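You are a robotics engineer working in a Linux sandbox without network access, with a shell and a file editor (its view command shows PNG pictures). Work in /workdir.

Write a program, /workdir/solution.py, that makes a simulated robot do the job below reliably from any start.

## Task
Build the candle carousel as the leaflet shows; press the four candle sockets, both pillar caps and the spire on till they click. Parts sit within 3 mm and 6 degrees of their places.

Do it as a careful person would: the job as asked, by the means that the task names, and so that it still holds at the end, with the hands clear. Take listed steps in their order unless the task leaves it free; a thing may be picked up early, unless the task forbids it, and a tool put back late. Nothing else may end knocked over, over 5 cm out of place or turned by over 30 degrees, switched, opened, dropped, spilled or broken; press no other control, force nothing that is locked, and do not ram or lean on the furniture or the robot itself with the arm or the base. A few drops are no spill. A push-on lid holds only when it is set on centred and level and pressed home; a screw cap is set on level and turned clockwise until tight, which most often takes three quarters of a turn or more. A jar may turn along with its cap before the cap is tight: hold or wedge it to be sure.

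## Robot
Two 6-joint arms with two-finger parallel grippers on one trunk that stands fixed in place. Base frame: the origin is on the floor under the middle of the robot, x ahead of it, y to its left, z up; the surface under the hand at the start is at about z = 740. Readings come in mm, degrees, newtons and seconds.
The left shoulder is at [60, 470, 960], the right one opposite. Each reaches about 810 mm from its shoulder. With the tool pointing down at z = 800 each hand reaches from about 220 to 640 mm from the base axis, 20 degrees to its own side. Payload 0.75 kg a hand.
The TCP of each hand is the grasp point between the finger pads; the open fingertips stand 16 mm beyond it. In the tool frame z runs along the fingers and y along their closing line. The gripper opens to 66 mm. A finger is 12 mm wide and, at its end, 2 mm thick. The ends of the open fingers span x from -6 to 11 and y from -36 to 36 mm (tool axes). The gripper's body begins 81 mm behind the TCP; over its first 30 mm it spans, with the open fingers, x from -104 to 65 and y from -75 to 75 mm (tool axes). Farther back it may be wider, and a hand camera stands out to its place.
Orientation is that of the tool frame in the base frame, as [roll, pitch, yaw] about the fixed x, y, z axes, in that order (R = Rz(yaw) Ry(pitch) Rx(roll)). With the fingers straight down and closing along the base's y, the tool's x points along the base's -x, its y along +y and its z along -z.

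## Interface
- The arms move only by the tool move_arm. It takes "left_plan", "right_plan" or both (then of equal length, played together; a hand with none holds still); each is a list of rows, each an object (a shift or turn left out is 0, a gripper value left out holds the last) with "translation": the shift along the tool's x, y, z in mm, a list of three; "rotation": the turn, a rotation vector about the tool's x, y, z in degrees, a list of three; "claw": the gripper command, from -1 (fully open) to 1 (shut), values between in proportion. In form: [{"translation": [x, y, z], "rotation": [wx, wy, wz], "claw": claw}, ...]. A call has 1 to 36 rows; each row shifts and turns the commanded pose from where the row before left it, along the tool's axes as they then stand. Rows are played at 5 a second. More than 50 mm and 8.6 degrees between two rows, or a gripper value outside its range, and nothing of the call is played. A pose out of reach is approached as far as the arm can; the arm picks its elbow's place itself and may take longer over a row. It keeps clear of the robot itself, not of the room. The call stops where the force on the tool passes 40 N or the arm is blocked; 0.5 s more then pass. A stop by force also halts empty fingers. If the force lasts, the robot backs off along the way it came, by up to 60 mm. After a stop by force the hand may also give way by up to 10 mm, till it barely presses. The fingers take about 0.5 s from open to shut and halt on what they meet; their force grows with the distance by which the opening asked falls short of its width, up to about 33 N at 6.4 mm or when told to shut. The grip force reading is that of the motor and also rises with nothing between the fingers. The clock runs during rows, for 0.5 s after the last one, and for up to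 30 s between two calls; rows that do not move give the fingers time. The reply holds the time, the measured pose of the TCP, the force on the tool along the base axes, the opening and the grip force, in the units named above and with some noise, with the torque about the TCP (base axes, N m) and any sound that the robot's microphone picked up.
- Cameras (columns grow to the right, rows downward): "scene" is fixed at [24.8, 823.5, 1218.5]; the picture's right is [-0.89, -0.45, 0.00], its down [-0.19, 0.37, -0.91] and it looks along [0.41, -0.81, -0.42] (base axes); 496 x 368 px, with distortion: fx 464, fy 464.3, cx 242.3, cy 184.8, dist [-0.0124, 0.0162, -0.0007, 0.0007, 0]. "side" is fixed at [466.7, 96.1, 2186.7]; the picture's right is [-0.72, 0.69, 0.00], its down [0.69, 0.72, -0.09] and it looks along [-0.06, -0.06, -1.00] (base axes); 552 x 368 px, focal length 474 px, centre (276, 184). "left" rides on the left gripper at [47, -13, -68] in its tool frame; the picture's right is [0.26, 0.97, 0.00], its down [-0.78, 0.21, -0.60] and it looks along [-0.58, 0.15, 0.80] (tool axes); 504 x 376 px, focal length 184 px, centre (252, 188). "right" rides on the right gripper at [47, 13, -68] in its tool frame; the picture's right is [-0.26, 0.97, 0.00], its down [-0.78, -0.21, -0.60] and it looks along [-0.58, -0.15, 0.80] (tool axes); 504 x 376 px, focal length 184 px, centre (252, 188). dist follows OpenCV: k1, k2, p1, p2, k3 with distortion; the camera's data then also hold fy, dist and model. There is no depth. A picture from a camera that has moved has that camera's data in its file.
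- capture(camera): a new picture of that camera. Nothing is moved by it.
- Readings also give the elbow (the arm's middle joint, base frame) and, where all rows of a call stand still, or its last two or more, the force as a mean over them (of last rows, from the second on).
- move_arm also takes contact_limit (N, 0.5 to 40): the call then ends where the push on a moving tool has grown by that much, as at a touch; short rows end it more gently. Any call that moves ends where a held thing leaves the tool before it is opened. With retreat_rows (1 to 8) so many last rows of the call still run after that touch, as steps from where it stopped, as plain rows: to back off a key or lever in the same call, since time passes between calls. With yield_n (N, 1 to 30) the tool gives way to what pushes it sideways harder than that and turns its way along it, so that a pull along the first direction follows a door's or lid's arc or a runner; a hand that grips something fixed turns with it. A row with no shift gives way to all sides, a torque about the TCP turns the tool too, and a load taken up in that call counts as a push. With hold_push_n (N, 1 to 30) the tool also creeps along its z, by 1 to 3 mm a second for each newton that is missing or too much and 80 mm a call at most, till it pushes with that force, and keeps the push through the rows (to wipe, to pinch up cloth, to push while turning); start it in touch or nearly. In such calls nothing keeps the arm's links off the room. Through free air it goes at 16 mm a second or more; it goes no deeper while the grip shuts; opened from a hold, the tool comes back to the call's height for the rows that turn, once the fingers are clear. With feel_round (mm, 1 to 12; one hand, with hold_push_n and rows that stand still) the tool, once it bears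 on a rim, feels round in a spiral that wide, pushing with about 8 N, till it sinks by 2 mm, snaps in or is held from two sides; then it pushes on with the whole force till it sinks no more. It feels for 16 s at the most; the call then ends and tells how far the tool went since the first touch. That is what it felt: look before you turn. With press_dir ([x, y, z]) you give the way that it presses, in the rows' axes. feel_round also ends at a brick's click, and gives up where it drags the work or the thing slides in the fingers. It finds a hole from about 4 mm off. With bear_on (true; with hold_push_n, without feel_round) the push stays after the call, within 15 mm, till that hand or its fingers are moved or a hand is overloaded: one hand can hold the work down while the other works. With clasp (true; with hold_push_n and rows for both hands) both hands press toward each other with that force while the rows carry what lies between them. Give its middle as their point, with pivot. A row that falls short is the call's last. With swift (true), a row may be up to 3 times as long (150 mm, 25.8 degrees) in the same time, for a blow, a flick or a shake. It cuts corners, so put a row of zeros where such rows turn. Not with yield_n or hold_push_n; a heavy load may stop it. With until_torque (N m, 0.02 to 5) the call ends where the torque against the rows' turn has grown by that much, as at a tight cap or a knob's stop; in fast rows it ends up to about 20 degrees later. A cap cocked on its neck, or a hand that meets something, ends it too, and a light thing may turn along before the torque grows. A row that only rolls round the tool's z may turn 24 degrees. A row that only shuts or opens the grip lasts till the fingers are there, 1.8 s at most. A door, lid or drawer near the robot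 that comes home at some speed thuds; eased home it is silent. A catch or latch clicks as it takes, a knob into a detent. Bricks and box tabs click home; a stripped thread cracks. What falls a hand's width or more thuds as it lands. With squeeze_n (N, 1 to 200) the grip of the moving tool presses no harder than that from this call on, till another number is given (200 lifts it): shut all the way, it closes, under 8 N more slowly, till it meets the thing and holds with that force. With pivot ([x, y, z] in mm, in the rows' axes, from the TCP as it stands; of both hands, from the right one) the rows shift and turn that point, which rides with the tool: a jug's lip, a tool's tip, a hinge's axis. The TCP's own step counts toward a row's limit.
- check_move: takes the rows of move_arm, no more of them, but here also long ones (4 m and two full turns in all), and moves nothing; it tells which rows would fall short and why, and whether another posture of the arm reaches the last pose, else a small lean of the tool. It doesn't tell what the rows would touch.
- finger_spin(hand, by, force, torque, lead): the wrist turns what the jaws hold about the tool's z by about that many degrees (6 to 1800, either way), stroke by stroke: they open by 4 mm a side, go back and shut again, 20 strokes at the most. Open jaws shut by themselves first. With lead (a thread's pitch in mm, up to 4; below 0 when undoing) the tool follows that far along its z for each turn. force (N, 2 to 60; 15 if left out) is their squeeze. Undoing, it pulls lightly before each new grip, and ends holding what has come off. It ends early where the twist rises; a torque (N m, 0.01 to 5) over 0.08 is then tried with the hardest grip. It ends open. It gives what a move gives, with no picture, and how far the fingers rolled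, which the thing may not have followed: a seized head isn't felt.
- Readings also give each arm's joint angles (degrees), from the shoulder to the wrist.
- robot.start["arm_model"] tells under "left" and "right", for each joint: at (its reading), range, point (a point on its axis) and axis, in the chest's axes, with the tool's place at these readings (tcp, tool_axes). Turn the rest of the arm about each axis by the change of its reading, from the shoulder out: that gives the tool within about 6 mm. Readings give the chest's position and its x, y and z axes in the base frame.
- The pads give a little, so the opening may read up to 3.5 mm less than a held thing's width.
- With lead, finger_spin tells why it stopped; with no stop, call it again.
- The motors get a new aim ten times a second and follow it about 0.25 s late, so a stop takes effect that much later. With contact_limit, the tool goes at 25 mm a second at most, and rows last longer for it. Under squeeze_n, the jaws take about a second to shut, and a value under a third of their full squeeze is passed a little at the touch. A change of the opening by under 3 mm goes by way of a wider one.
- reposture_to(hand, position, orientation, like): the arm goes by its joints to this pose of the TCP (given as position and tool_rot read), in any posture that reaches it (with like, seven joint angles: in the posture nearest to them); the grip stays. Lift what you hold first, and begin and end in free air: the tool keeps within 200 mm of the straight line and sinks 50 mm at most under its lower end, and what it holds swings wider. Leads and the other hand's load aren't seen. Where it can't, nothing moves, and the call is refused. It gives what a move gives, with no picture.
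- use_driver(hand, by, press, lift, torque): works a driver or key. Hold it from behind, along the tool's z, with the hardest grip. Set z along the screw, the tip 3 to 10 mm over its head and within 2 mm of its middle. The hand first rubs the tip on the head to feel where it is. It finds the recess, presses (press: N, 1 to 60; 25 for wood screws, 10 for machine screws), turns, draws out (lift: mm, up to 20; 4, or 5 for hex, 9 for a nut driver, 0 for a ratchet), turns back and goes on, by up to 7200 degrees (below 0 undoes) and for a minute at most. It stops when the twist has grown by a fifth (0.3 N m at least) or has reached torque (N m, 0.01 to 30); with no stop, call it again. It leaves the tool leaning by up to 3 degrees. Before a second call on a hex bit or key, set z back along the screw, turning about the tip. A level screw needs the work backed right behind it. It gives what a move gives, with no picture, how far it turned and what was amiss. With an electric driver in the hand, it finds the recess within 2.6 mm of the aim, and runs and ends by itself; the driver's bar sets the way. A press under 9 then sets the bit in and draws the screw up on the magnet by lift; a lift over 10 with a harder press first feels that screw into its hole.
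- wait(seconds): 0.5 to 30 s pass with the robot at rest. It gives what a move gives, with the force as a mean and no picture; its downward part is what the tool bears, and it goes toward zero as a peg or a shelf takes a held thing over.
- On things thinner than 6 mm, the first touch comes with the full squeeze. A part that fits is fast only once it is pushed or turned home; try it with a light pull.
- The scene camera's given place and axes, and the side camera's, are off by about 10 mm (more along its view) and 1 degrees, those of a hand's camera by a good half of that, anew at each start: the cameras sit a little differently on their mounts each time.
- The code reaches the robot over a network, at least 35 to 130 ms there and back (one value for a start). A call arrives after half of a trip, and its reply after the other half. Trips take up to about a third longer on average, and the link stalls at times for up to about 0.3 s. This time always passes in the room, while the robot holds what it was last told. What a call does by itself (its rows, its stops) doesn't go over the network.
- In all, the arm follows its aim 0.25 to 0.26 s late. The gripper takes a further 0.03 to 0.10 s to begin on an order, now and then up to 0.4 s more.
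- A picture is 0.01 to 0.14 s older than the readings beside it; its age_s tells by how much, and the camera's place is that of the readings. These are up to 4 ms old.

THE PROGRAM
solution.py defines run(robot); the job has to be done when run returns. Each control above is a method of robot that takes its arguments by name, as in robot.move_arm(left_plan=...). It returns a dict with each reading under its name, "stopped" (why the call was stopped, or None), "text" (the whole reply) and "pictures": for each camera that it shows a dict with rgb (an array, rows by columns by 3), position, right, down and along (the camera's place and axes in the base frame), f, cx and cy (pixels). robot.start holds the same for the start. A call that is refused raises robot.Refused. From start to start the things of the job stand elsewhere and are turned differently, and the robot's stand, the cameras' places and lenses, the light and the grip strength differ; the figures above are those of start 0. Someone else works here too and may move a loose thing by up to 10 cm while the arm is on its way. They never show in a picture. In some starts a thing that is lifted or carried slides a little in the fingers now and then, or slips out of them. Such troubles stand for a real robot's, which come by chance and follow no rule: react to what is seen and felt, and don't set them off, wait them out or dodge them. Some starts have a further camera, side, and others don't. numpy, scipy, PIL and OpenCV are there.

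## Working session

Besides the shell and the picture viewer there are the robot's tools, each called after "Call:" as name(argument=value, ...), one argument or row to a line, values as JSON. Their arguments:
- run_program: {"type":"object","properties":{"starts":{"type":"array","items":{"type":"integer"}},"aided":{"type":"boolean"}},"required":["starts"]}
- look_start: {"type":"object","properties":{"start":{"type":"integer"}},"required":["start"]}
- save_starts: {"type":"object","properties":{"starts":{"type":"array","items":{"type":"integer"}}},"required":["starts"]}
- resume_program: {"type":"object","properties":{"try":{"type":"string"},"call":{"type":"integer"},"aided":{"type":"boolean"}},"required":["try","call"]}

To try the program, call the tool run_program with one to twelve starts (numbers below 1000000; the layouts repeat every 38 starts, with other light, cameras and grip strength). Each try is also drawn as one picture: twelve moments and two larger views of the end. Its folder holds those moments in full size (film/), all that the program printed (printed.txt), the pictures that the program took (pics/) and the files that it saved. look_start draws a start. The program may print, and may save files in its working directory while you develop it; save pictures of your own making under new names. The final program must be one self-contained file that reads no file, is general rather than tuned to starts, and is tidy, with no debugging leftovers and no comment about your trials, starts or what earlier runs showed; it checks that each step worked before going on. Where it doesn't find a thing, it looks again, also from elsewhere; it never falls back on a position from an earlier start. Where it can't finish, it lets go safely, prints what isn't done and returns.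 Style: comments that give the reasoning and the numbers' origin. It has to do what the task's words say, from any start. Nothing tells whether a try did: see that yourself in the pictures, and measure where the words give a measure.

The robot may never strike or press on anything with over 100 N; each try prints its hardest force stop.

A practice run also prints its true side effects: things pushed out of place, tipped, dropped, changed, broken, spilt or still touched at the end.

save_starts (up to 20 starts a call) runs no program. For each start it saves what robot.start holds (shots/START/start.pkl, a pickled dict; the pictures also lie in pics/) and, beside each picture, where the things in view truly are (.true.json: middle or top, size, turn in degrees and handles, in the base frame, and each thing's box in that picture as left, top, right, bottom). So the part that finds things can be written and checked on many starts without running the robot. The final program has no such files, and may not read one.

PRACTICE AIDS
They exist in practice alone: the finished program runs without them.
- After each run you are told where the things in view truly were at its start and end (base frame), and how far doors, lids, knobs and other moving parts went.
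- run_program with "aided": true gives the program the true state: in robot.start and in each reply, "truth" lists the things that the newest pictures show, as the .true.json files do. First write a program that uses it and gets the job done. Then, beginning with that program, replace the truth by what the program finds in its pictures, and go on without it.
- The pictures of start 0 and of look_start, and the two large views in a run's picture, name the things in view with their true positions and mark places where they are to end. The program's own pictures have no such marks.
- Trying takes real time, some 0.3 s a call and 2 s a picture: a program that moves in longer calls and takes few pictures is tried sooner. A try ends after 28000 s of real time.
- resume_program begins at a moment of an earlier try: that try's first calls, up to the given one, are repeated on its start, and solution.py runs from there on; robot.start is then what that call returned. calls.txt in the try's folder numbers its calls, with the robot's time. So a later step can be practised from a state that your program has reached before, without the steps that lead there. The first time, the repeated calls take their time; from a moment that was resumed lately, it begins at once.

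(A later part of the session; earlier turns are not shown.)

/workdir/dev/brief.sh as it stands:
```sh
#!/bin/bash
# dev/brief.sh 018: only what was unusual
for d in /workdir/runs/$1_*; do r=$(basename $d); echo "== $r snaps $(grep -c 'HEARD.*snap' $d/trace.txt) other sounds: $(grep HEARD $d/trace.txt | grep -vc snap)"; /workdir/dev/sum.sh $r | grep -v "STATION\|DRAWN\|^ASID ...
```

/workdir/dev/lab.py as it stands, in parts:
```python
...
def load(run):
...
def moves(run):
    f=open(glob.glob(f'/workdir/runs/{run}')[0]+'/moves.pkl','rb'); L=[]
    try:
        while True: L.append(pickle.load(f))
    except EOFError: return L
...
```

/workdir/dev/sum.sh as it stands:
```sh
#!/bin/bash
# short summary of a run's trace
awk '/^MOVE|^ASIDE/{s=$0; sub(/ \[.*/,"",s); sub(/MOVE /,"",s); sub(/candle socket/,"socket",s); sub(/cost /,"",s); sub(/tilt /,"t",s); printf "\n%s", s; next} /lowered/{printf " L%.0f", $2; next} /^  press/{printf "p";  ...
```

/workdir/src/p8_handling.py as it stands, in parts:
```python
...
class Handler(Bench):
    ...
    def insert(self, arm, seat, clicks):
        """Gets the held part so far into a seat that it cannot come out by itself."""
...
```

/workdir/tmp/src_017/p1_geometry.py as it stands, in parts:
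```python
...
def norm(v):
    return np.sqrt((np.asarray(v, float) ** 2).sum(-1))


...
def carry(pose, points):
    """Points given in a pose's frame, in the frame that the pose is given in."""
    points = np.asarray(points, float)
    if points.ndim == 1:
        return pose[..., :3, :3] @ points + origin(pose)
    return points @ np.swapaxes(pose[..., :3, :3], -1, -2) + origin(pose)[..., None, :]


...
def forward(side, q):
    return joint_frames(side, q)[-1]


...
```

Call:
run_program(
  starts=[170,164,174,175,179,180,181,183,184,186,187,189],
  aided=true,
)

```text
start 170: the program ran to its end; ended at 1769 s after 999 calls; force stops 0; side effects: none; picture: runs/019_start170/film.png
truly, at the start (base frame, mm): carousel base middle [455.0, 124.0, 749.0], turned -89.0 degrees; red candle middle [355.0, 471.0, 780.0], turned -88.0 degrees; red candle middle [357.0, 415.0, 780.0], turned -88.0 degrees; red candle middle [359.0, 359.0, 780.0], turned -88.0 degrees; red candle middle [361.0, 303.0, 780.0], turned -88.0 degrees; spindle bush middle [289.0, 31.0, 750.0], turned 93.0 degrees; turntable middle [567.0, -236.0, 844.0], turned -97.0 degrees; wooden tree middle [312.0, 101.0, 766.0], turned 23.0 degrees; wooden tree middle [313.0, -326.0, 766.0], turned 91.0 degrees; wooden tree middle [648.0, 66.0, 766.0], turned 156.0 degrees; pillar middle [586.0, -92.0, 818.0], turned -97.0 degrees; pillar middle [579.0, -146.0, 818.0], turned -97.0 degrees; cross bar middle [382.0, -139.0, 745.0], turned 178.0 degrees; carousel fan middle [521.0, 404.0, 756.0], turned -107.0 degrees; candle socket middle [299.0, 469.0, 763.0], turned -88.0 degrees; candle socket middle [301.0, 413.0, 763.0], turned -88.0 degrees
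truly, at the end (base frame, mm): carousel base middle [432.0, 2.0, 749.0], turned -92.0 degrees; red candle middle [377.0, 61.0, 797.0], turned -100.0 degrees; red candle middle [491.0, 57.0, 798.0], turned -30.0 degrees; red candle middle [373.0, -53.0, 798.0], turned -20.0 degrees; red candle middle [487.0, -56.0, 798.0], turned -3.0 degrees; spindle bush middle [432.0, 2.0, 758.0], turned 57.0 degrees; turntable middle [432.0, 2.0, 852.0], turned -43.0 degrees; wooden tree middle [462.0, -6.0, 800.0], turned 63.0 degrees; wooden tree middle [410.0, -21.0, 800.0], turned -9.0 degrees; wooden tree middle [423.0, 32.0, 800.0], turned 124.0 degrees; pillar middle [430.0, -70.0, 819.0], turned -57.0 degrees; pillar middle [435.0, 74.0, 819.0], turned -161.0 degrees; cross bar middle [432.0, 2.0, 880.0], turned -92.0 degrees; carousel fan middle [432.0, 1.0, 924.0], turned -109.0 degrees; candle socket middle [377.0, 61.0, 763.0], turned -139.0 degrees; candle socket middle [491.0, 57.0, 763.0], turned 140.0 degrees

start 164: the program ran to its end; ended at 1602 s after 931 calls; force stops 0; side effects: none; picture: runs/019_start164/film.png
truly, at the start (base frame, mm): carousel base middle [549.0, 13.0, 749.0], turned -104.0 degrees; red candle middle [388.0, 361.0, 780.0], turned -89.0 degrees; red candle middle [389.0, 305.0, 780.0], turned -89.0 degrees; red candle middle [390.0, 250.0, 780.0], turned -89.0 degrees; red candle middle [392.0, 194.0, 780.0], turned -89.0 degrees; spindle bush middle [482.0, -267.0, 750.0], turned -130.0 degrees; turntable middle [638.0, -320.0, 844.0], turned -89.0 degrees; wooden tree middle [475.0, -143.0, 766.0], turned -161.0 degrees; wooden tree middle [350.0, -153.0, 766.0], turned 38.0 degrees; wooden tree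 middle [419.0, -181.0, 766.0], turned 123.0 degrees; pillar middle [637.0, -175.0, 818.0], turned -89.0 degrees; pillar middle [637.0, -230.0, 818.0], turned -89.0 degrees; cross bar middle [390.0, -356.0, 745.0], turned -21.0 degrees; carousel fan middle [576.0, 370.0, 756.0], turned -15.0 degrees; candle socket middle [332.0, 360.0, 763.0], turned -89.0 degrees; candle socket middle [333.0, 304.0, 763.0], turned -89.0 degrees
truly, at the end (base frame, mm): carousel base middle [407.0, 0.0, 749.0], turned -98.0 degrees; red candle middle [359.0, 64.0, 798.0], turned -96.0 degrees; red candle middle [473.0, 49.0, 798.0], turned -100.0 degrees; red candle middle [343.0, -50.0, 798.0], turned -83.0 degrees; red candle middle [456.0, -64.0, 798.0], turned -45.0 degrees; spindle bush middle [407.0, 0.0, 758.0], turned -111.0 degrees; turntable middle [408.0, 0.0, 852.0], turned -43.0 degrees; wooden tree middle [386.0, -22.0, 800.0], turned 120.0 degrees; wooden tree middle [399.0, 30.0, 800.0], turned 29.0 degrees; wooden tree middle [438.0, -7.0, 800.0], turned 139.0 degrees; pillar middle [417.0, 72.0, 819.0], turned -90.0 degrees; pillar middle [397.0, -71.0, 819.0], turned -57.0 degrees; cross bar middle [407.0, 0.0, 880.0], turned 82.0 degrees; carousel fan middle [408.0, 0.0, 924.0], turned -44.0 degrees; candle socket middle [358.0, 65.0, 763.0], turned -124.0 degrees; candle socket middle [471.0, 49.0, 764.0], turned -48.0 degrees

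start 174: the program ran to its end; ended at 1707 s after 989 calls; force stops 0; side effects: none; picture: runs/019_start174/film.png
truly, at the start (base frame, mm): carousel base middle [524.0, 36.0, 749.0], turned -99.0 degrees; red candle middle [371.0, 380.0, 780.0], turned -97.0 degrees; red candle middle [364.0, 325.0, 780.0], turned -97.0 degrees; red candle middle [357.0, 269.0, 780.0], turned -97.0 degrees; red candle middle [350.0, 214.0, 780.0], turned -97.0 degrees; spindle bush middle [381.0, -207.0, 750.0], turned -90.0 degrees; turntable middle [572.0, -274.0, 844.0], turned -93.0 degrees; wooden tree middle [426.0, -206.0, 766.0], turned -16.0 degrees; wooden tree middle [307.0, 18.0, 766.0], turned -88.0 degrees; wooden tree middle [374.0, -278.0, 766.0], turned 77.0 degrees; pillar middle [580.0, -129.0, 818.0], turned -93.0 degrees; pillar middle [577.0, -184.0, 818.0], turned -93.0 degrees; cross bar middle [266.0, -252.0, 745.0], turned -91.0 degrees; carousel fan middle [538.0, 303.0, 756.0], turned 94.0 degrees; candle socket middle [315.0, 387.0, 763.0], turned -97.0 degrees; candle socket middle [308.0, 332.0, 763.0], turned -97.0 degrees
truly, at the end (base frame, mm): carousel base middle [444.0, -1.0, 749.0], turned -94.0 degrees; red candle middle [392.0, 60.0, 798.0], turned -90.0 degrees; red candle middle [506.0, 51.0, 798.0], turned 100.0 degrees; red candle middle [383.0, -54.0, 798.0], turned -40.0 degrees; red candle middle [496.0, -61.0, 798.0], turned -79.0 degrees; spindle bush middle [444.0, -1.0, 758.0], turned -89.0 degrees; turntable middle [445.0, -1.0, 852.0], turned -59.0 degrees; wooden tree middle [418.0, -17.0, 800.0], turned -116.0 degrees; wooden tree middle [444.0, 31.0, 800.0], turned -60.0 degrees;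 wooden tree middle [472.0, -16.0, 800.0], turned 56.0 degrees; pillar middle [449.0, 71.0, 819.0], turned -80.0 degrees; pillar middle [439.0, -72.0, 819.0], turned -72.0 degrees; cross bar middle [445.0, -1.0, 880.0], turned 86.0 degrees; carousel fan middle [445.0, -1.0, 924.0], turned 114.0 degrees; candle socket middle [391.0, 60.0, 763.0], turned -127.0 degrees; candle socket middle [505.0, 52.0, 763.0], turned 156.0 degrees

start 175: the program ran to its end; ended at 1773 s after 998 calls; force stops 0; side effects: none; picture: runs/019_start175/film.png
truly, at the start (base frame, mm): carousel base middle [508.0, 33.0, 749.0], turned -97.0 degrees; red candle middle [347.0, 349.0, 780.0], turned -87.0 degrees; red candle middle [350.0, 293.0, 780.0], turned -87.0 degrees; red candle middle [353.0, 237.0, 780.0], turned -87.0 degrees; red candle middle [355.0, 181.0, 780.0], turned -87.0 degrees; spindle bush middle [406.0, -408.0, 750.0], turned -15.0 degrees; turntable middle [564.0, -290.0, 844.0], turned -84.0 degrees; wooden tree middle [338.0, -355.0, 766.0], turned -160.0 degrees; wooden tree middle [634.0, -398.0, 766.0], turned 45.0 degrees; wooden tree middle [351.0, -236.0, 766.0], turned -52.0 degrees; pillar middle [548.0, -145.0, 818.0], turned -84.0 degrees; pillar middle [554.0, -200.0, 818.0], turned -84.0 degrees; cross bar middle [326.0, 47.0, 745.0], turned -121.0 degrees; carousel fan middle [571.0, 374.0, 756.0], turned -151.0 degrees; candle socket middle [291.0, 346.0, 763.0], turned -87.0 degrees; candle socket middle [294.0, 290.0, 763.0], turned -87.0 degrees
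truly, at the end (base frame, mm): carousel base middle [375.0, 0.0, 749.0], turned -90.0 degrees; red candle middle [319.0, 57.0, 798.0], turned -105.0 degrees; red candle middle [433.0, 57.0, 798.0], turned -51.0 degrees; red candle middle [319.0, -58.0, 798.0], turned -59.0 degrees; red candle middle [432.0, -57.0, 798.0], turned -30.0 degrees; spindle bush middle [376.0, 0.0, 758.0], turned 13.0 degrees; turntable middle [376.0, -1.0, 852.0], turned 72.0 degrees; wooden tree middle [353.0, -22.0, 800.0], turned 170.0 degrees; wooden tree middle [369.0, 30.0, 800.0], turned -37.0 degrees; wooden tree middle [406.0, -10.0, 800.0], turned 25.0 degrees; pillar middle [375.0, -72.0, 819.0], turned -59.0 degrees; pillar middle [376.0, 72.0, 819.0], turned -37.0 degrees; cross bar middle [376.0, 0.0, 880.0], turned -90.0 degrees; carousel fan middle [376.0, -1.0, 924.0], turned -175.0 degrees; candle socket middle [319.0, 57.0, 763.0], turned -119.0 degrees; candle socket middle [433.0, 57.0, 763.0], turned -87.0 degrees

start 179: the program ran to its end; ended at 1818 s after 1027 calls; force stops 0; side effects: none; picture: runs/019_start179/film.png
truly, at the start (base frame, mm): carousel base middle [573.0, 80.0, 749.0], turned 177.0 degrees; red candle middle [429.0, 405.0, 780.0], turned -98.0 degrees; red candle middle [421.0, 349.0, 780.0], turned -98.0 degrees; red candle middle [413.0, 294.0, 780.0], turned -98.0 degrees; red candle middle [405.0, 239.0, 780.0], turned -98.0 degrees; spindle bush middle [529.0, -387.0, 750.0], turned 118.0 degrees; turntable middle [608.0, -245.0, 844.0], turned -90.0 degrees; wooden tree middle [434.0, -52.0, 766.0], turned 14.0 degrees; wooden tree middle [689.0, -182.0, 766.0], turned 102.0 degrees; wooden tree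 middle [489.0, -63.0, 766.0], turned -10.0 degrees; pillar middle [608.0, -100.0, 818.0], turned -90.0 degrees; pillar middle [608.0, -155.0, 818.0], turned -90.0 degrees; cross bar middle [404.0, -179.0, 745.0], turned 10.0 degrees; carousel fan middle [651.0, 408.0, 756.0], turned 97.0 degrees; candle socket middle [373.0, 413.0, 763.0], turned -98.0 degrees; candle socket middle [366.0, 357.0, 763.0], turned -98.0 degrees
truly, at the end (base frame, mm): carousel base middle [436.0, 3.0, 749.0], turned 173.0 degrees; red candle middle [386.0, 66.0, 798.0], turned -171.0 degrees; red candle middle [373.0, -48.0, 798.0], turned -11.0 degrees; red candle middle [500.0, 52.0, 798.0], turned -80.0 degrees; red candle middle [486.0, -60.0, 798.0], turned -27.0 degrees; turntable middle [437.0, 3.0, 852.0], turned 63.0 degrees; wooden tree middle [435.0, 34.0, 800.0], turned -91.0 degrees; wooden tree middle [411.0, -14.0, 800.0], turned 133.0 degrees; wooden tree middle [465.0, -12.0, 800.0], turned 11.0 degrees; pillar middle [365.0, 12.0, 819.0], turned -51.0 degrees; pillar middle [508.0, -6.0, 819.0], turned -48.0 degrees; cross bar middle [437.0, 3.0, 880.0], turned -7.0 degrees; carousel fan middle [437.0, 3.0, 924.0], turned 23.0 degrees; candle socket middle [387.0, 66.0, 763.0], turned -140.0 degrees; candle socket middle [500.0, 53.0, 763.0], turned 158.0 degrees; candle socket middle [373.0, -47.0, 763.0], turned -47.0 degrees

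start 180: the program ran to its end; ended at 1640 s after 944 calls; force stops 0; side effects: none; picture: runs/019_start180/film.png
truly, at the start (base frame, mm): carousel base middle [474.0, 1.0, 749.0], turned -92.0 degrees; red candle middle [365.0, 314.0, 780.0], turned -91.0 degrees; red candle middle [363.0, 258.0, 780.0], turned -91.0 degrees; red candle middle [362.0, 202.0, 780.0], turned -91.0 degrees; red candle middle [361.0, 146.0, 780.0], turned -91.0 degrees; spindle bush middle [456.0, -140.0, 750.0], turned 119.0 degrees; turntable middle [565.0, -374.0, 844.0], turned -93.0 degrees; wooden tree middle [279.0, 68.0, 766.0], turned 87.0 degrees; wooden tree middle [616.0, 43.0, 766.0], turned -58.0 degrees; wooden tree middle [407.0, -218.0, 766.0], turned -17.0 degrees; pillar middle [572.0, -229.0, 818.0], turned -93.0 degrees; pillar middle [569.0, -284.0, 818.0], turned -93.0 degrees; cross bar middle [430.0, -436.0, 745.0], turned 53.0 degrees; carousel fan middle [505.0, 305.0, 756.0], turned -108.0 degrees; candle socket middle [309.0, 316.0, 763.0], turned -91.0 degrees; candle socket middle [307.0, 260.0, 763.0], turned -91.0 degrees
truly, at the end (base frame, mm): carousel base middle [415.0, 2.0, 749.0], turned -92.0 degrees; red candle middle [360.0, 60.0, 797.0], turned -80.0 degrees; red candle middle [475.0, 56.0, 798.0], turned -52.0 degrees; red candle middle [357.0, -54.0, 798.0], turned -30.0 degrees; red candle middle [471.0, -57.0, 798.0], turned -39.0 degrees; turntable middle [415.0, 1.0, 852.0], turned -45.0 degrees; wooden tree middle [393.0, -21.0, 800.0], turned -14.0 degrees; wooden tree middle [407.0, 31.0, 800.0], turned -110.0 degrees; wooden tree middle [445.0, -7.0, 800.0], turned -16.0 degrees; pillar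 middle [417.0, 73.0, 819.0], turned -70.0 degrees; pillar middle [413.0, -70.0, 819.0], turned -58.0 degrees; cross bar middle [415.0, 1.0, 880.0], turned 88.0 degrees; carousel fan middle [416.0, 1.0, 924.0], turned -99.0 degrees; candle socket middle [360.0, 60.0, 763.0], turned -110.0 degrees; candle socket middle [474.0, 57.0, 763.0], turned -38.0 degrees; candle socket middle [357.0, -54.0, 763.0], turned -63.0 degrees

start 181: the program ran to its end; ended at 1744 s after 1055 calls; force stops 0; side effects: none; picture: runs/019_start181/film.png
truly, at the start (base frame, mm): carousel base middle [519.0, -67.0, 749.0], turned -93.0 degrees; red candle middle [400.0, 262.0, 780.0], turned -81.0 degrees; red candle middle [409.0, 206.0, 780.0], turned -81.0 degrees; red candle middle [418.0, 151.0, 780.0], turned -81.0 degrees; red candle middle [426.0, 96.0, 780.0], turned -81.0 degrees; spindle bush middle [346.0, -169.0, 750.0], turned -166.0 degrees; turntable middle [624.0, -369.0, 844.0], turned -87.0 degrees; wooden tree middle [400.0, -415.0, 766.0], turned 147.0 degrees; wooden tree middle [492.0, -278.0, 766.0], turned 108.0 degrees; wooden tree middle [482.0, -408.0, 766.0], turned 143.0 degrees; pillar middle [616.0, -224.0, 818.0], turned -87.0 degrees; pillar middle [619.0, -279.0, 818.0], turned -87.0 degrees; cross bar middle [344.0, -278.0, 745.0], turned 113.0 degrees; carousel fan middle [643.0, 232.0, 756.0], turned 178.0 degrees; candle socket middle [345.0, 253.0, 763.0], turned -81.0 degrees; candle socket middle [354.0, 197.0, 763.0], turned -81.0 degrees
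truly, at the end (base frame, mm): carousel base middle [419.0, -58.0, 749.0], turned -96.0 degrees; red candle middle [368.0, 4.0, 798.0], turned -72.0 degrees; red candle middle [482.0, -8.0, 798.0], turned 140.0 degrees; red candle middle [470.0, -120.0, 798.0], turned -21.0 degrees; red candle middle [357.0, -109.0, 798.0], turned -31.0 degrees; spindle bush middle [419.0, -58.0, 758.0], turned -168.0 degrees; turntable middle [419.0, -58.0, 852.0], turned 63.0 degrees; wooden tree middle [393.0, -75.0, 800.0], turned 66.0 degrees; wooden tree middle [418.0, -27.0, 800.0], turned -126.0 degrees; wooden tree middle [447.0, -72.0, 800.0], turned 178.0 degrees; pillar middle [412.0, -129.0, 819.0], turned -54.0 degrees; pillar middle [426.0, 14.0, 819.0], turned -43.0 degrees; cross bar middle [419.0, -58.0, 880.0], turned 84.0 degrees; carousel fan middle [419.0, -58.0, 924.0], turned 169.0 degrees; candle socket middle [368.0, 4.0, 763.0], turned -73.0 degrees; candle socket middle [482.0, -7.0, 763.0], turned -27.0 degrees

start 183: the program ran to its end; ended at 1907 s after 1098 calls; force stops 0; side effects: none; picture: runs/019_start183/film.png
truly, at the start (base frame, mm): carousel base middle [569.0, 49.0, 749.0], turned 6.0 degrees; red candle middle [415.0, 390.0, 780.0], turned -93.0 degrees; red candle middle [412.0, 334.0, 780.0], turned -93.0 degrees; red candle middle [409.0, 278.0, 780.0], turned -93.0 degrees; red candle middle [406.0, 222.0, 780.0], turned -93.0 degrees; spindle bush middle [462.0, -153.0, 750.0], turned 127.0 degrees; turntable middle [591.0, -259.0, 844.0], turned -92.0 degrees; wooden tree middle [609.0, 217.0, 766.0], turned 140.0 degrees; wooden tree middle [332.0, 84.0, 766.0], turned -69.0 degrees; wooden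 tree middle [713.0, -283.0, 766.0], turned 26.0 degrees; pillar middle [597.0, -114.0, 818.0], turned -92.0 degrees; pillar middle [594.0, -169.0, 818.0], turned -92.0 degrees; cross bar middle [412.0, -317.0, 745.0], turned 141.0 degrees; carousel fan middle [590.0, 386.0, 756.0], turned 59.0 degrees; candle socket middle [359.0, 393.0, 763.0], turned -93.0 degrees; candle socket middle [356.0, 337.0, 763.0], turned -93.0 degrees
truly, at the end (base frame, mm): carousel base middle [408.0, 6.0, 749.0], turned 5.0 degrees; red candle middle [347.0, 58.0, 798.0], turned -139.0 degrees; red candle middle [462.0, 67.0, 798.0], turned -141.0 degrees; red candle middle [357.0, -56.0, 798.0], turned -140.0 degrees; red candle middle [471.0, -45.0, 798.0], turned -35.0 degrees; spindle bush middle [409.0, 6.0, 758.0], turned 177.0 degrees; turntable middle [409.0, 7.0, 852.0], turned 71.0 degrees; wooden tree middle [385.0, -14.0, 800.0], turned -120.0 degrees; wooden tree middle [403.0, 37.0, 800.0], turned -50.0 degrees; wooden tree middle [438.0, -3.0, 800.0], turned 165.0 degrees; pillar middle [337.0, 1.0, 819.0], turned -60.0 degrees; pillar middle [480.0, 12.0, 819.0], turned -62.0 degrees; cross bar middle [409.0, 6.0, 880.0], turned -176.0 degrees; carousel fan middle [409.0, 6.0, 924.0], turned 24.0 degrees; candle socket middle [347.0, 59.0, 763.0], turned -139.0 degrees; candle socket middle [461.0, 68.0, 763.0], turned -62.0 degrees

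start 184: the program ran to its end; ended at 1802 s after 1030 calls; force stops 0; side effects: none; picture: runs/019_start184/film.png
truly, at the start (base frame, mm): carousel base middle [538.0, 56.0, 749.0], turned 8.0 degrees; red candle middle [396.0, 445.0, 780.0], turned -87.0 degrees; red candle middle [399.0, 389.0, 780.0], turned -87.0 degrees; red candle middle [401.0, 333.0, 780.0], turned -87.0 degrees; red candle middle [404.0, 277.0, 780.0], turned -87.0 degrees; spindle bush middle [470.0, -197.0, 750.0], turned -167.0 degrees; turntable middle [575.0, -254.0, 844.0], turned -108.0 degrees; wooden tree middle [442.0, -290.0, 766.0], turned 147.0 degrees; wooden tree middle [455.0, -136.0, 766.0], turned 66.0 degrees; wooden tree middle [340.0, 120.0, 766.0], turned -94.0 degrees; pillar middle [619.0, -116.0, 818.0], turned -108.0 degrees; pillar middle [602.0, -169.0, 818.0], turned -108.0 degrees; cross bar middle [349.0, -227.0, 745.0], turned 84.0 degrees; carousel fan middle [561.0, 365.0, 756.0], turned 71.0 degrees; candle socket middle [340.0, 443.0, 763.0], turned -87.0 degrees; candle socket middle [343.0, 387.0, 763.0], turned -87.0 degrees
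truly, at the end (base frame, mm): carousel base middle [455.0, 1.0, 749.0], turned 6.0 degrees; red candle middle [393.0, 52.0, 798.0], turned -178.0 degrees; red candle middle [506.0, 64.0, 798.0], turned -60.0 degrees; red candle middle [404.0, -62.0, 798.0], turned -161.0 degrees; red candle middle [518.0, -48.0, 798.0], turned -48.0 degrees; spindle bush middle [455.0, 1.0, 758.0], turned -168.0 degrees; turntable middle [455.0, 1.0, 852.0], turned 25.0 degrees; wooden tree middle [424.0, 3.0, 800.0], turned 42.0 degrees; wooden tree middle [468.0, -27.0, 800.0], turned 95.0 degrees; wooden tree middle [473.0, 26.0, 800.0], turned 25.0 degrees; pillar middle [383.0, -7.0, 819.0], turned -72.0 degrees; pillar middle [526.0, 8.0, 819.0], turned -90.0 degrees; cross bar middle [455.0, 1.0, 880.0], turned 6.0 degrees; carousel fan middle [455.0, 1.0, 924.0], turned 81.0 degrees; candle socket middle [392.0, 52.0, 763.0], turned -127.0 degrees; candle socket middle [506.0, 63.0, 763.0], turned 168.0 degrees

start 186: the program ran to its end; ended at 1841 s after 1070 calls; force stops 0; side effects: none; picture: runs/019_start186/film.png
truly, at the start (base frame, mm): carousel base middle [508.0, 8.0, 749.0], turned -87.0 degrees; red candle middle [337.0, 314.0, 780.0], turned -90.0 degrees; red candle middle [337.0, 258.0, 780.0], turned -90.0 degrees; red candle middle [337.0, 202.0, 780.0], turned -90.0 degrees; red candle middle [337.0, 146.0, 780.0], turned -90.0 degrees; spindle bush middle [568.0, -477.0, 750.0], turned 162.0 degrees; turntable middle [547.0, -344.0, 844.0], turned -87.0 degrees; wooden tree middle [358.0, -209.0, 766.0], turned 146.0 degrees; wooden tree middle [638.0, -289.0, 766.0], turned 9.0 degrees; wooden tree middle [364.0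, -101.0, 766.0], turned -91.0 degrees; pillar middle [540.0, -199.0, 818.0], turned -87.0 degrees; pillar middle [543.0, -254.0, 818.0], turned -87.0 degrees; cross bar middle [284.0, -180.0, 745.0], turned -81.0 degrees; carousel fan middle [538.0, 254.0, 756.0], turned -82.0 degrees; candle socket middle [281.0, 314.0, 763.0], turned -90.0 degrees; candle socket middle [281.0, 258.0, 763.0], turned -90.0 degrees
truly, at the end (base frame, mm): carousel base middle [382.0, 2.0, 749.0], turned -87.0 degrees; red candle middle [322.0, 55.0, 798.0], turned -70.0 degrees; red candle middle [436.0, 62.0, 798.0], turned -42.0 degrees; red candle middle [329.0, -58.0, 798.0], turned -59.0 degrees; red candle middle [442.0, -51.0, 798.0], turned -30.0 degrees; turntable middle [383.0, 2.0, 852.0], turned 79.0 degrees; wooden tree middle [362.0, -22.0, 800.0], turned 115.0 degrees; wooden tree middle [413.0, -4.0, 800.0], turned 108.0 degrees; pillar middle [378.0, 73.0, 819.0], turned -76.0 degrees; pillar middle [386.0, -70.0, 819.0], turned -50.0 degrees; cross bar middle [382.0, 2.0, 880.0], turned -86.0 degrees; carousel fan middle [383.0, 2.0, 924.0], turned -100.0 degrees; candle socket middle [322.0, 55.0, 763.0], turned -121.0 degrees; candle socket middle [436.0, 62.0, 764.0], turned -39.0 degrees; candle socket middle [329.0, -59.0, 763.0], turned -60.0 degrees; candle socket middle [442.0, -52.0, 763.0], turned -109.0 degrees

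start 187: the program ran to its end; ended at 572 s after 276 calls; force stops 0; side effects: none; picture: runs/019_start187/film.png
truly, at the start (base frame, mm): carousel base middle [579.0, 145.0, 749.0], turned 96.0 degrees; red candle middle [411.0, 440.0, 780.0], turned -87.0 degrees; red candle middle [414.0, 384.0, 780.0], turned -87.0 degrees; red candle middle [418.0, 328.0, 780.0], turned -87.0 degrees; red candle middle [421.0, 273.0, 780.0], turned -87.0 degrees; spindle bush middle [580.0, -347.0, 750.0], turned 166.0 degrees; turntable middle [642.0, -222.0, 844.0], turned -91.0 degrees; wooden tree middle [390.0, -177.0, 766.0], turned 121.0 degrees; wooden tree middle [340.0, 69.0, 766.0], turned -171.0 degrees; wooden tree middle [372.0, -60.0, 766.0], turned -95.0 degrees; pillar middle [643.0, -77.0, 818.0], turned -91.0 degrees; pillar middle [643.0, -132.0, 818.0], turned -91.0 degrees; cross bar middle [489.0, -37.0, 745.0], turned 155.0 degrees; carousel fan middle [596.0, 378.0, 756.0], turned 1.0 degrees; candle socket middle [355.0, 437.0, 763.0], turned -87.0 degrees; candle socket middle [359.0, 381.0, 763.0], turned -87.0 degrees
truly, at the end (base frame, mm): carousel base middle [425.0, 8.0, 749.0], turned 89.0 degrees; red candle middle [411.0, 440.0, 780.0], turned -87.0 degrees; red candle middle [414.0, 384.0, 780.0], turned -87.0 degrees; red candle middle [418.0, 328.0, 780.0], turned -87.0 degrees; red candle middle [421.0, 273.0, 780.0], turned -87.0 degrees; spindle bush middle [580.0, -347.0, 750.0], turned 166.0 degrees; turntable middle [642.0, -222.0, 844.0], turned -91.0 degrees; wooden tree middle [390.0, -177.0, 766.0], turned 121.0 degrees; wooden tree middle [499.0, 282.0, 766.0], turned -131.0 degrees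; wooden tree middle [538.0, -431.0, 766.0], turned -155.0 degrees; pillar middle [643.0, -77.0, 818.0], turned -91.0 degrees; pillar middle [643.0, -132.0, 818.0], turned -91.0 degrees; cross bar middle [516.0, -211.0, 745.0], turned -90.0 degrees; carousel fan middle [596.0, 378.0, 756.0], turned 1.0 degrees; candle socket middle [355.0, 437.0, 763.0], turned -87.0 degrees; candle socket middle [359.0, 381.0, 763.0], turned -87.0 degrees
Not finished (the base is not where it was). Still to be fitted: 4 x candle socket, 1 x bush, 1 x turntable, 3 x tree, 2 x pillar, 4 x candle, 1 x cross bar, 2 x pillar cap, 1 x fan, 1 x spire

start 189: the program ran to its end; ended at 1822 s after 1041 calls; force stops 0; side effects: none; picture: runs/019_start189/film.png
truly, at the start (base frame, mm): carousel base middle [515.0, 48.0, 749.0], turned -84.0 degrees; red candle middle [336.0, 333.0, 780.0], turned -91.0 degrees; red candle middle [335.0, 277.0, 780.0], turned -91.0 degrees; red candle middle [335.0, 221.0, 780.0], turned -91.0 degrees; red candle middle [334.0, 165.0, 780.0], turned -91.0 degrees; spindle bush middle [389.0, -265.0, 750.0], turned 35.0 degrees; turntable middle [576.0, -303.0, 844.0], turned -81.0 degrees; wooden tree middle [436.0, -221.0, 766.0], turned 129.0 degrees; wooden tree middle [361.0, -66.0, 766.0], turned 126.0 degrees; wooden tree middle [393.0, -121.0, 766.0], turned 43.0 degrees; pillar middle [554.0, -160.0, 818.0], turned -81.0 degrees; pillar middle [562.0, -214.0, 818.0], turned -81.0 degrees; cross bar middle [337.0, -337.0, 745.0], turned 97.0 degrees; carousel fan middle [514.0, 278.0, 756.0], turned -90.0 degrees; candle socket middle [280.0, 334.0, 763.0], turned -91.0 degrees; candle socket middle [279.0, 278.0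, 763.0], turned -91.0 degrees
truly, at the end (base frame, mm): carousel base middle [434.0, 4.0, 749.0], turned -84.0 degrees; red candle middle [372.0, 54.0, 798.0], turned -70.0 degrees; red candle middle [484.0, 67.0, 798.0], turned -80.0 degrees; red candle middle [383.0, -59.0, 798.0], turned -20.0 degrees; red candle middle [497.0, -46.0, 798.0], turned -60.0 degrees; spindle bush middle [434.0, 4.0, 758.0], turned 13.0 degrees; turntable middle [434.0, 3.0, 852.0], turned -51.0 degrees; wooden tree middle [464.0, -8.0, 800.0], turned 119.0 degrees; wooden tree middle [410.0, -16.0, 800.0], turned 16.0 degrees; wooden tree middle [429.0, 34.0, 800.0], turned 33.0 degrees; pillar middle [426.0, 76.0, 819.0], turned -71.0 degrees; pillar middle [442.0, -67.0, 819.0], turned -53.0 degrees; cross bar middle [434.0, 4.0, 880.0], turned -84.0 degrees; carousel fan middle [435.0, 3.0, 924.0], turned -79.0 degrees; candle socket middle [371.0, 55.0, 763.0], turned -109.0 degrees; candle socket middle [484.0, 67.0, 763.0], turned -36.0 degrees
```

```bash
cd /workdir; sed -i 's/tilt \[3-9\]/tilt [4-9]/' dev/brief.sh; dev/brief.sh 019 6; grep -A45 "^DRAWN\|  lowered .* of 6" runs/019_start187/trace.txt | grep -v "inch\|leg\|viewpoint\|travel" | cut -c1-130 | head -24
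```

```text
== 019_start164 snaps 7 other sounds: 0
== 019_start170 snaps 7 other sounds: 0
== 019_start174 snaps 7 other sounds: 0
socket left 4.98 t36.. L-1.. s L5ppppppp snapp #36 [-0.5 0.7 -0.1] 0.21 z [750 776 tilt 0
== 019_start175 snaps 7 other sounds: 0
  !#101 TROUBLE the fingers do not get round the candle
pillar cap right 2.86 t22. s L2p snappp #141 [-0.6 -1.1 -0.8] 1.09
== 019_start179 snaps 7 other sounds: 0
== 019_start180 snaps 7 other sounds: 0
  !#46 TROUBLE the bush is not where it was
pillar right 1.14 t22.. L-1.. L11. #100 [0.0 -0.2 1.3] 0.06 z [745 893 tilt 0
== 019_start181 snaps 7 other sounds: 0
  !#29 TROUBLE the base is not where it was
== 019_start183 snaps 7 other sounds: 0
  !#56 TROUBLE the bush is not where it was
== 019_start184 snaps 7 other sounds: 0
socket left 3.68 t22.. L-1. s L5pp snappp #41 [-0.5 -0.0 -0.5] 1.55 z [750 776 tilt 0
== 019_start186 snaps 7 other sounds: 0
candle left 3.11 t12.. L16.. #114 [-0.1 0.0 3 7.33 False  z [761 834 tilt 1
  !#114 TROUBLE the candle is not where it was
cross bar right 3.22 t12.. s L35.. L11.. L18. #156 [0.3 0.0 -0.3] 1.94 z [875 885 tilt 0
== 019_start187 snaps 0 other sounds: 0
  !#32 TROUBLE the cross bar is not where it was
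  !#36 FOUND cross bar [436.3 1.0 739.0] 0.00 1.42
  !#40 STOPPED 211 stopped in row 4 (left hand): the arm was blocked (hand on something outside); the commanded pose is now the measured 
  !#40 TROUBLE the left arm did not get there: stopped in row 4 (left hand): the arm was blocked (hand on something outside); the command
  !#41 TROUBLE the base is not where it was
  !#44 TROUBLE the base is not where it was
== 019_start189 snaps 7 other sounds: 0
socket left 3.59 t22. s L2ppp snappp #39 [-0.4 0.8 -0.3] 1.90 z [750 776 tilt 0
pillar right 3.93 t36.. L-1. L13. #89 [0.1 0.1 -0.1] 0.24 z [745 893 tilt 0
pillar right 1.12 t22. L-1. L13. #97 [0.0 -0.2 0.2] 0.23 z [745 893 tilt 0
  !#99 TROUBLE the fingers do not get round the candle
  !#149 TROUBLE the pillar cap is not where it was
  !#153 FOUND pillar cap [291.3 -73.8 739.0] 0.00 1.20
  lowered 5.84 of 6 [0.5 -1.6 -5.8] False 9.33
STOPPED 211 stopped in row 4 (left hand): the arm was blocked (hand on something outside); the commanded pose is now the measured 
TEXT 211 move_arm left joints allow a turn about the tool's z of: [190.0, -150.0] | stops so far: 1 | stopped in row 4 (left hand)
TEXT 212 reposture_to stops so far: 1
TEXT 213 reposture_to stops so far: 1
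TROUBLE the left arm did not get there: stopped in row 4 (left hand): the arm was blocked (hand on something outside); the command
TEXT 214 reposture_to stops so far: 1
TEXT 215 move_arm left joints allow a turn about the tool's z of: [150.0, -190.0] | stops so far: 1
STATE 215 t 432.10 real 443.65 cpu 21.19
STATION [581.2 145.1 739.9] [412.0 4.0 740.0] -84.53
TEXT 217 move_arm left joints allow a turn about the tool's z of: [170.0, -170.0] | stops so far: 1
TEXT 218 move_arm left joints allow a turn about the tool's z of: [170.0, -170.0] | stops so far: 1
  #41 left
   measure base 0.02 [1.2 -2.6 2.4] 0.05
TROUBLE the base is not where it was
  #42 left
  #43 left
   measure base 0.01 [0.1 -0.3 0.2] 0.01
    candidate base [436.0 16.8 740.2] 0.12 0.19 2 0.00
    candidate base [745.6 61.1 739.9] 0.09 0.04 2 0.00
   measure pillar rack 0.52 [-1.4 1.1 0.6] 0.96
   measure pillar 0.56 [0.7 -1.5 -0.2] 0.90
   measure pillar 0.47 [1.0 -2.5 -0.4] 0.91
   measure turntable 0.49 [0.1 -3.3 -0.1] 0.87
```

```bash
cd /workdir && grep "^  leg" runs/019_start187/trace.txt | cut -c1-100; grep -B7 "TROUBLE the base" runs/019_start181/trace.txt | cut -c1-130; for r in 175 189; do grep -B8 "TROUBLE the fingers" runs/019_start$r/trace.txt | cut -c1-130; done; for r in 180 183; do grep -B4 "TROUBLE the bush" runs/019_start$r/trace.txt | cut -c1-130; done
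```

```text
  leg [9.7 10.2 2.0] [-1.0 -0.1 0.4 -0.4 -0.0 -0.1] 10.70
  leg [7.9 7.7 6.5] [-1.7 0.5 0.3 -0.6 0.2 -0.1] 6.50
  leg [8.2 6.1 6.9] [-2.5 0.9 0.5 -0.7 0.1 -0.2] 9.09
  leg [12.4 10.5 6.8] [-3.7 0.9 0.3 -0.8 0.5 -0.6] 12.03
  leg [-3.6 -8.4 6.8] [-3.1 0.9 0.8 -0.5 -0.0 -0.6] 10.34
  leg [6.2 2.9 6.8] [-3.6 0.9 0.6 -0.4 0.4 -0.9] 12.35
  leg [2.1 1.0 6.7] [-3.7 0.9 0.3 -0.8 0.4 -0.7] 11.90
  leg [-8.1 -8.0 6.7] [-2.8 0.9 0.5 -0.7 -0.3 -0.5] 8.57
  leg [8.9 5.4 5.7] [-3.6 0.9 0.4 -0.5 -0.2 -0.7] 22.87
  leg [21.6 12.5 6.1] [-5.3 0.9 1.0 -1.1 -0.6 -0.4] 23.13
  travel right [512.7 -68.9 781.2] gap 32.31 miss [1.9 0.7 2.2 0.3 -0.5 -0.4]
  #29 right
   measure base 0.79 [-0.6 -0.3 -0.1] 0.93
    inch right want [1.0 0.1 -4.0] step [5.0 0.3 0.6] miss [-0.9 -1.8 -1.5]
    inch right want [-0.9 -1.8 -3.2] step [-1.5 -2.0 -2.2] miss [0.7 0.2 3.6]
    inch right want [0.7 0.2 -1.7] step [2.0 2.1 -0.5] miss [-1.3 -1.4 -5.0]
  lowered -0.93 of 6 [1.3 1.4 0.9] False 7.64
TROUBLE the base is not where it was
  #101 right
   measure candle 0.64 [-0.8 -0.5 1.5] 0.93
   measure candle 0.59 [0.2 0.1 -0.0] 0.92
    inch right want [0.7 3.8 3.6] step [2.4 5.3 8.8] miss [-0.3 -2.2 -5.5]
    inch right want [-0.3 -2.2 -5.5] step [-1.0 -2.5 -8.4] miss [-0.5 -1.2 -0.4]
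    inch right want [-0.5 -1.2 -0.4] step [2.6 -0.2 3.7] miss [0.4 -1.2 0.4]
    inch right want [0.4 -1.2 0.4] step [1.0 -0.0 3.7] miss [0.5 -1.7 -0.6]
    inch right want [0.5 -1.7 -0.6] step [0.3 -0.2 6.4] miss [1.6 1.3 5.2]
TROUBLE the fingers do not get round the candle
  #99 right
   measure candle 0.63 [-0.7 -1.0 0.9] 0.91
   measure candle 0.60 [0.0 -0.0 0.0] 0.92
    inch right want [0.3 1.7 -0.7] step [1.4 4.3 4.5] miss [-1.0 -0.6 -2.2]
    inch right want [-1.0 -0.6 -2.2] step [-0.5 -1.2 5.5] miss [-0.7 -0.0 -1.7]
    inch right want [-0.7 -0.0 -1.7] step [0.2 0.1 0.2] miss [-0.7 -0.0 -1.7]
    inch right want [-0.7 -0.0 -1.7] step [-0.0 0.0 0.2] miss [-0.4 0.3 -1.3]
    inch right want [-0.4 0.3 -1.3] step [-0.0 0.2 -4.7] miss [-1.3 -1.6 -3.8]
TROUBLE the fingers do not get round the candle
   measure bush 0.51 [0.1 0.3 -0.3] 0.92
  travel right [456.8 -139.6 791.4] gap 29.33 miss [0.7 0.2 0.8 0.2 -0.0 -0.1]
  #46 right
   measure bush 0.28 [0.2 0.3 -0.3] 0.45
TROUBLE the bush is not where it was
   measure bush 0.49 [-0.4 0.2 -0.8] 0.93
  travel right [458.9 -155.4 792.0] gap 29.34 miss [0.8 -0.6 1.0 0.2 -0.0 -0.1]
  #56 right
   measure bush 0.30 [0.1 -0.1 0.4] 0.50
TROUBLE the bush is not where it was
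```

```bash
cd /workdir && for d in runs/018_* runs/019_*; do awk -v d=${d#*start} '/^  lowered/{L=$2} /^  leg/{if(!n++) printf "%s L%.0f:", d, L; gsub(/[][]/,""); printf " %.0f,%.0f/%.0f", sqrt($2*$2+$3*$3), $4, $NF} END{if(n) print ""}' $d/trace.txt; done; python - <<'E'
import sys; sys.path.insert(0,'/workdir/dev')
from lab import *
np.set_printoptions(precision=1)
f=open('/workdir/runs/019_start187/moves.pkl','rb')
try:
    while 1:
        e=pickle.load(f)
        if 199<=e['call']<=213 and e['side']=='left':
            P=forward('left',e['reading']+e['errors'][:6]); print(e['call'],e['by'],carry(P,np.array([5,0,14.])),P[:3,2],P[:3,0],e['force'],e['w'])
except EOFError: pass
E
```

```text
153 L7: 10,2/8 10,3/7 6,4/8 3,4/7 16,3/17 11,3/14 6,2/16
158 L6: 10,3/9 12,4/7 10,5/8 5,5/6 5,5/10 3,6/9 9,6/10 6,6/8 25,6/27 21,6/16
160 L7: 13,0/9 12,2/10 10,2/10 3,3/8 11,2/13 2,2/11 11,2/15 7,2/12
161 L7: 4,3/11 9,4/11 8,5/11 8,5/11
162 L6: 11,3/11 13,5/9 10,6/10 6,6/10 5,6/12 4,6/10 5,6/11 1,6/8 2,6/9
165 L6: 10,3/12 14,5/11 11,6/11 5,6/9 2,6/9 3,6/11 2,5/9 7,6/11 10,5/10
169 L7: 11,1/6 8,3/8 19,3/14 8,3/13 5,2/15 17,2/20 9,2/17 5,2/24
170 L7: 9,1/11 8,1/8 6,2/11 7,2/14 2,2/11 5,1/14 4,1/16
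171 L6: 7,2/10 11,4/10 11,5/10 7,5/10 4,5/11
173 L6: 10,5/10 10,6/8 6,6/9 8,6/10 3,5/7 6,5/8 8,5/8 5,5/9 2,5/10
178 L7: 8,5/11 9,7/9 10,6/11 8,6/10 5,6/11 5,6/9 5,6/10 5,6/10 3,6/9 2,6/10
164 L6: 9,5/12 12,6/10 13,6/9 5,6/11 5,6/11 3,6/8 5,7/10 4,6/10
170 L7: 11,1/10 8,1/10 6,2/11 4,2/11 4,2/12 6,2/15 3,1/17
174 L6: 9,2/11 13,4/10 10,5/9 7,5/10 3,5/10 2,5/9
175 L7: 9,3/11 13,5/9 11,6/10 6,5/10 3,5/9 3,5/10 2,5/9 3,5/9
179 L6: 12,3/12 16,6/11 12,7/10 5,7/11 3,7/12 4,7/12 7,7/9 7,7/11 2,7/12
180 L6: 6,3/9 9,4/10 8,4/10 6,5/10 3,4/11
181 L7: 7,3/11 9,4/11 8,4/11 4,4/11 3,4/10 2,4/10 6,4/12
183 L6: 10,4/11 11,6/8 13,6/10 7,6/10 3,5/8 2,5/10 2,5/10 4,5/9 1,5/9
184 L6: 9,3/12 12,4/10 10,5/8 8,5/9 8,5/8 6,5/10
186 L7: 9,4/12 12,6/11 8,5/10 3,5/10 5,5/9 3,5/10 4,5/10
187 L6: 14,2/11 11,6/6 10,7/9 16,7/12 9,7/10 7,7/12 2,7/12 11,7/9 10,6/23 25,6/23
189 L7: 9,4/11 14,4/10 9,6/9 9,6/10 7,6/11 3,6/10
199 inch [580.6 144.1 752.1] [ 0.3 -0.2 -0.9] [-0.7  0.6 -0.4] [-3.4, 2.3, 3.8] 0.0
200 inch [581.2 143.7 752. ] [ 0.3 -0.2 -0.9] [-0.7  0.6 -0.4] [-4.8, 1.8, 7.8] 0.0
201 follow [575.2 140.7 754.1] [ 0.3 -0.2 -0.9] [-0.7  0.6 -0.4] [10.1, -2.9, -2.0] 0.0
202 follow [557.6 124.9 758.6] [ 0.3 -0.2 -0.9] [-0.7  0.6 -0.4] [6.2, -0.5, -1.9] 0.0
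203 follow [542.  110.1 758.9] [ 0.3 -0.2 -0.9] [-0.7  0.6 -0.4] [8.4, 2.7, 2.2] 0.0
204 follow [530.4 101.2 758.9] [ 0.3 -0.2 -0.9] [-0.7  0.6 -0.4] [9.5, 3.3, 6.6] 0.0
205 follow [498.3  69.1 758.8] [ 0.3 -0.3 -0.9] [-0.7  0.6 -0.4] [9.1, 0.2, 4.9] 0.0
206 follow [492.5  67.1 758.9] [ 0.3 -0.3 -0.9] [-0.7  0.6 -0.4] [11.2, -0.2, 5.2] 0.0
207 follow [472.4  52.  758.8] [ 0.3 -0.2 -0.9] [-0.7  0.6 -0.4] [8.6, 1.4, 8.1] 0.0
208 follow [446.1  29.9 758.8] [ 0.3 -0.2 -0.9] [-0.7  0.6 -0.4] [5.1, 4.0, 5.6] 0.0
209 follow [447.4  29.9 757.7] [ 0.3 -0.2 -0.9] [-0.7  0.6 -0.4] [-0.5, 11.6, 19.7] 0.0
210 follow [444.3  23.8 758.2] [ 0.3 -0.2 -0.9] [-0.7  0.6 -0.4] [3.9, 14.5, 17.6] 0.0
213 follow [429.4  10.7 755.8] [ 0.3 -0.3 -0.9] [-0.7  0.6 -0.4] [0.9, -0.9, -0.3] 0.0
```

```bash
cd /workdir && cat runs/017_*/trace.txt runs/018_*/trace.txt runs/019_*/trace.txt | grep "   measure" | python -c "
import sys,re,collections
D=collections.defaultdict(list)
for l in sys.stdin:
    m=re.match(r'   measure (.*) (\S+) \[(.*)\] (\S+)',l); d=sum(float(x)**2 for x in m.group(3).split())**.5
    D[m.group(1)].append((float(m.group(2)),float(m.group(4)),round(d)))
for k,v in D.items(): print(k,len(v),' '.join('%d/%d/%d'%(100*a,100*b,c) for a,b,c in sorted(v) if a<.3 or b<.65)[:330])
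"; for d in runs/017_* runs/018_* runs/019_*; do grep "candidate bush" $d/trace.txt | head -4 | awk '{printf "%s+%s ", $6,$7}' | cut -c1-20 | tr '\n' '|'; done; echo; grep -B16 "lowered 1[01].* of 18" runs/019_start186/trace.txt | cut -c1-120 | tail -9;  grep -B12 "TROUBLE the candle" runs/019_start186/trace.txt | grep "gauge\|trials" | cut -c1-120
```

```text
pillar cap 264 0/0/1 0/0/1 0/0/5 0/1/4
base 140 0/1/1 1/0/4 1/0/5 1/1/0 1/1/3 1/1/4 1/3/0 1/3/2 2/3/3 2/4/2 2/5/4 24/43/4
candle socket 432 24/80/1 27/70/1 42/62/2 46/63/1 48/60/2 54/64/0
bush 133 0/0/2 1/0/3 25/55/3 25/65/1 27/53/0 28/45/0 28/53/1 30/50/0 31/55/1 32/51/2 32/57/1 34/55/1 34/56/0 36/64/0 37/54/1 37/64/0 39/63/0 40/61/0
turntable 207 
tree 455 12/52/1 16/38/2 19/47/4 21/43/0 22/61/8 25/52/4 26/56/11 28/87/2 28/44/3 28/46/3 30/50/3 32/52/5 36/51/4 38/57/8 39/64/2 45/55/4
candle rack 20 
pillar rack 31 
candle 484 28/79/3 32/63/4 39/56/4
pillar 238 26/79/2 28/83/2
fan 124 18/78/3 24/79/6 24/86/2 26/67/2 27/69/2
cross bar 155 4/12/6 5/14/3 8/34/4 12/28/2 14/21/2 18/42/11 32/45/4 33/64/3 34/48/13
spire 122 20/41/2 26/66/1 27/95/1
0.56+0.54 0.52+0.02 |0.55+0.13 0.54+0.41 |0.63+0.53 0.51+0.04 |0.67+0.59 0.50+0.25 |0.60+0.54 0.45+0.26 |0.56+0.02 0.49+0.62 |0.66+0.53 0.54+0.04 |0.65+0.55 0.51+0.02 |0.62+0.47 0.49+0.03 |0.65+0.54 0.47+0.03 |0.62+0.56 0.51+0.05 |0.66+0.52 0.50+0.02 |0.61+0.45 0.54+0.45 |0.56+0.46 0.48+0.00 |0.54+0.03 0.52+0.49 |0.68+0.53 0.49+0.01 |0.64+0.52 0.47+0.08 |0.67+0.46 0.46+0.19 |0.69+0.42 0.50+0.01 |0.69+0.54 0.48+0.23 |0.68+0.57 0.48+0.23 |0.60+0.46 0.51+0.34 |0.68+0.53 0.48+0.02 |0.66+0.52 0.50+0.10 |0.62+0.54 0.53+0.29 |0.69+0.58 0.49+0.20 |0.60+0.41 0.46+0.03 |0.65+0.55 0.48+0.04 |0.64+0.58 0.52+0.06 |0.70+0.55 0.46+0.22 |0.67+0.46 0.49+0.01 |0.64+0.54 0.50+0.06 |0.65+0.54 0.48+0.32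 |0.59+0.47 0.54+0.13 |0.65+0.49 0.53+0.02 |0.58+0.53 0.49+0.03 |
    inch right want [-0.8 -0.6 -3.4] step [-0.4 -0.4 -2.4] miss [-0.4 0.0 -0.7]
    inch right want [-0.4 0.0 -2.4] step [0.1 0.2 -1.4] miss [-0.6 -0.2 -1.7]
    inch right want [-0.6 -0.2 -3.4] step [-0.3 -0.2 -3.3] miss [-0.9 -0.5 -1.4]
    inch right want [-0.9 -0.5 -3.1] step [0.1 0.1 -1.6] miss [-0.7 -0.7 -1.8]
    inch right want [-0.7 -0.7 -3.5] step [0.1 -0.4 -4.0] miss [-0.6 -1.0 -1.4]
    inch right want [-0.6 -1.0 -5.4] step [1.2 -0.8 -6.8] miss [-0.8 -1.7 -1.3]
    inch right want [-0.8 -1.7 -5.3] step [-0.0 -0.2 -4.6] miss [-1.0 -2.1 -2.9]
    inch right want [-1.0 -2.1 -6.9] step [0.1 -0.1 -4.1] miss [-2.1 -3.0 -6.1]
  lowered 10.53 of 18 [2.1 3.0 -10.5] False 10.50
   trials [52.4 18.3 29.2 32.1 27.8 19.6 16.8 26.4 38.4 36.0 9.6]
   gauge 0.52 [78.3 85.3] off [0.3 0.7 -3.1] lean 1.26 None
   trials [46.1 51.4 40.3 18.4 16.4 20.1 33.6 44.8 42.9 33.3 43.5]
   gauge 0.51 [84.2 85.9] off [-0.1 0.0 3.0] lean 7.33 None
```

```bash
cd /workdir && for d in runs/017_* runs/018_* runs/019_*; do awk '/^STATION/{exit} /candidate/' $d/trace.txt | python -c "
import sys,re,collections,numpy as np
N={'fan':1,'cross bar':1,'tree':3,'pillar cap':2,'spire':1,'bush':1}; D=collections.defaultdict(list)
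for l in sys.stdin:
    m=re.match(r' +candidate (.*) \[(.*)\] (\S+) (\S+) (\S+) (\S+)',l)
    if m.group(1) in N and float(m.group(6))<.25: D[m.group(1)].append((float(m.group(3))+float(m.group(4)),float(m.group(4)),np.array(m.group(2).split(),float)[:2]))
for k,v in D.items():
    v.sort(key=lambda x:-x[0]); v=[x for i,x in enumerate(v) if all(np.linalg.norm(x[2]-y[2])>(15 if k not in('fan','cross bar') else 60) for y in v[:i])]
    n=N[k]; r=[x for x in v[n:] if x[1]>.2]
    if v[n-1][1]<.38 or r and v[n-1][0]-r[0][0]<.45: print('${d#*_start}',k,'%.2f/%.2f'%v[n-1][:2],v[n-1][2],[('%.2f/%.2f'%x[:2],x[2].round().tolist()) for x in r[:1]])
"; done
```

```text
116 spire 0.85/0.32 [ 370.4 -260.7] []
118 bush 0.95/0.41 [ 680.8 -284.7] [('0.81/0.30', [384.0, -127.0])]
119 spire 0.53/0.31 [ 682.4 -182.2] []
125 bush 1.14/0.54 [ 377.2 -243.4] [('0.71/0.26', [437.0, -373.0])]
129 bush 1.11/0.62 [ 427.8 -111. ] [('0.69/0.23', [378.0, -595.0])]
138 spire 0.65/0.32 [ 425.  -481.4] []
150 pillar cap 0.74/0.33 [ 713.1 -182.7] []
150 spire 0.73/0.35 [ 421.7 -155.4] []
158 spire 0.80/0.35 [ 526.8 -112.4] []
161 bush 1.16/0.52 [ 340.5 -332.2] [('0.74/0.27', [438.0, -256.0])]
171 spire 0.58/0.28 [ 271.7 -144.4] []
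164 spire 0.71/0.37 [ 544.  -369.5] []
164 bush 1.16/0.54 [ 479.5 -267.5] [('0.82/0.29', [346.0, -143.0])]
174 spire 0.64/0.34 [ 502.  -360.6] []
175 spire 0.76/0.37 [ 398.9 -181.2] []
179 tree 0.79/0.37 [ 690.2 -182.3] []
180 spire 0.75/0.35 [ 612.7 -145.8] []
184 spire 0.73/0.31 [337.1 -61.1] []
184 bush 1.19/0.54 [ 466.4 -200.3] [('0.80/0.32', [434.0, -283.0])]
186 spire 0.70/0.33 [ 430.4 -367.4] []
187 spire 0.68/0.32 [ 468.8 -368.9] []
189 spire 0.60/0.35 [ 428.6 -310.5] []
```

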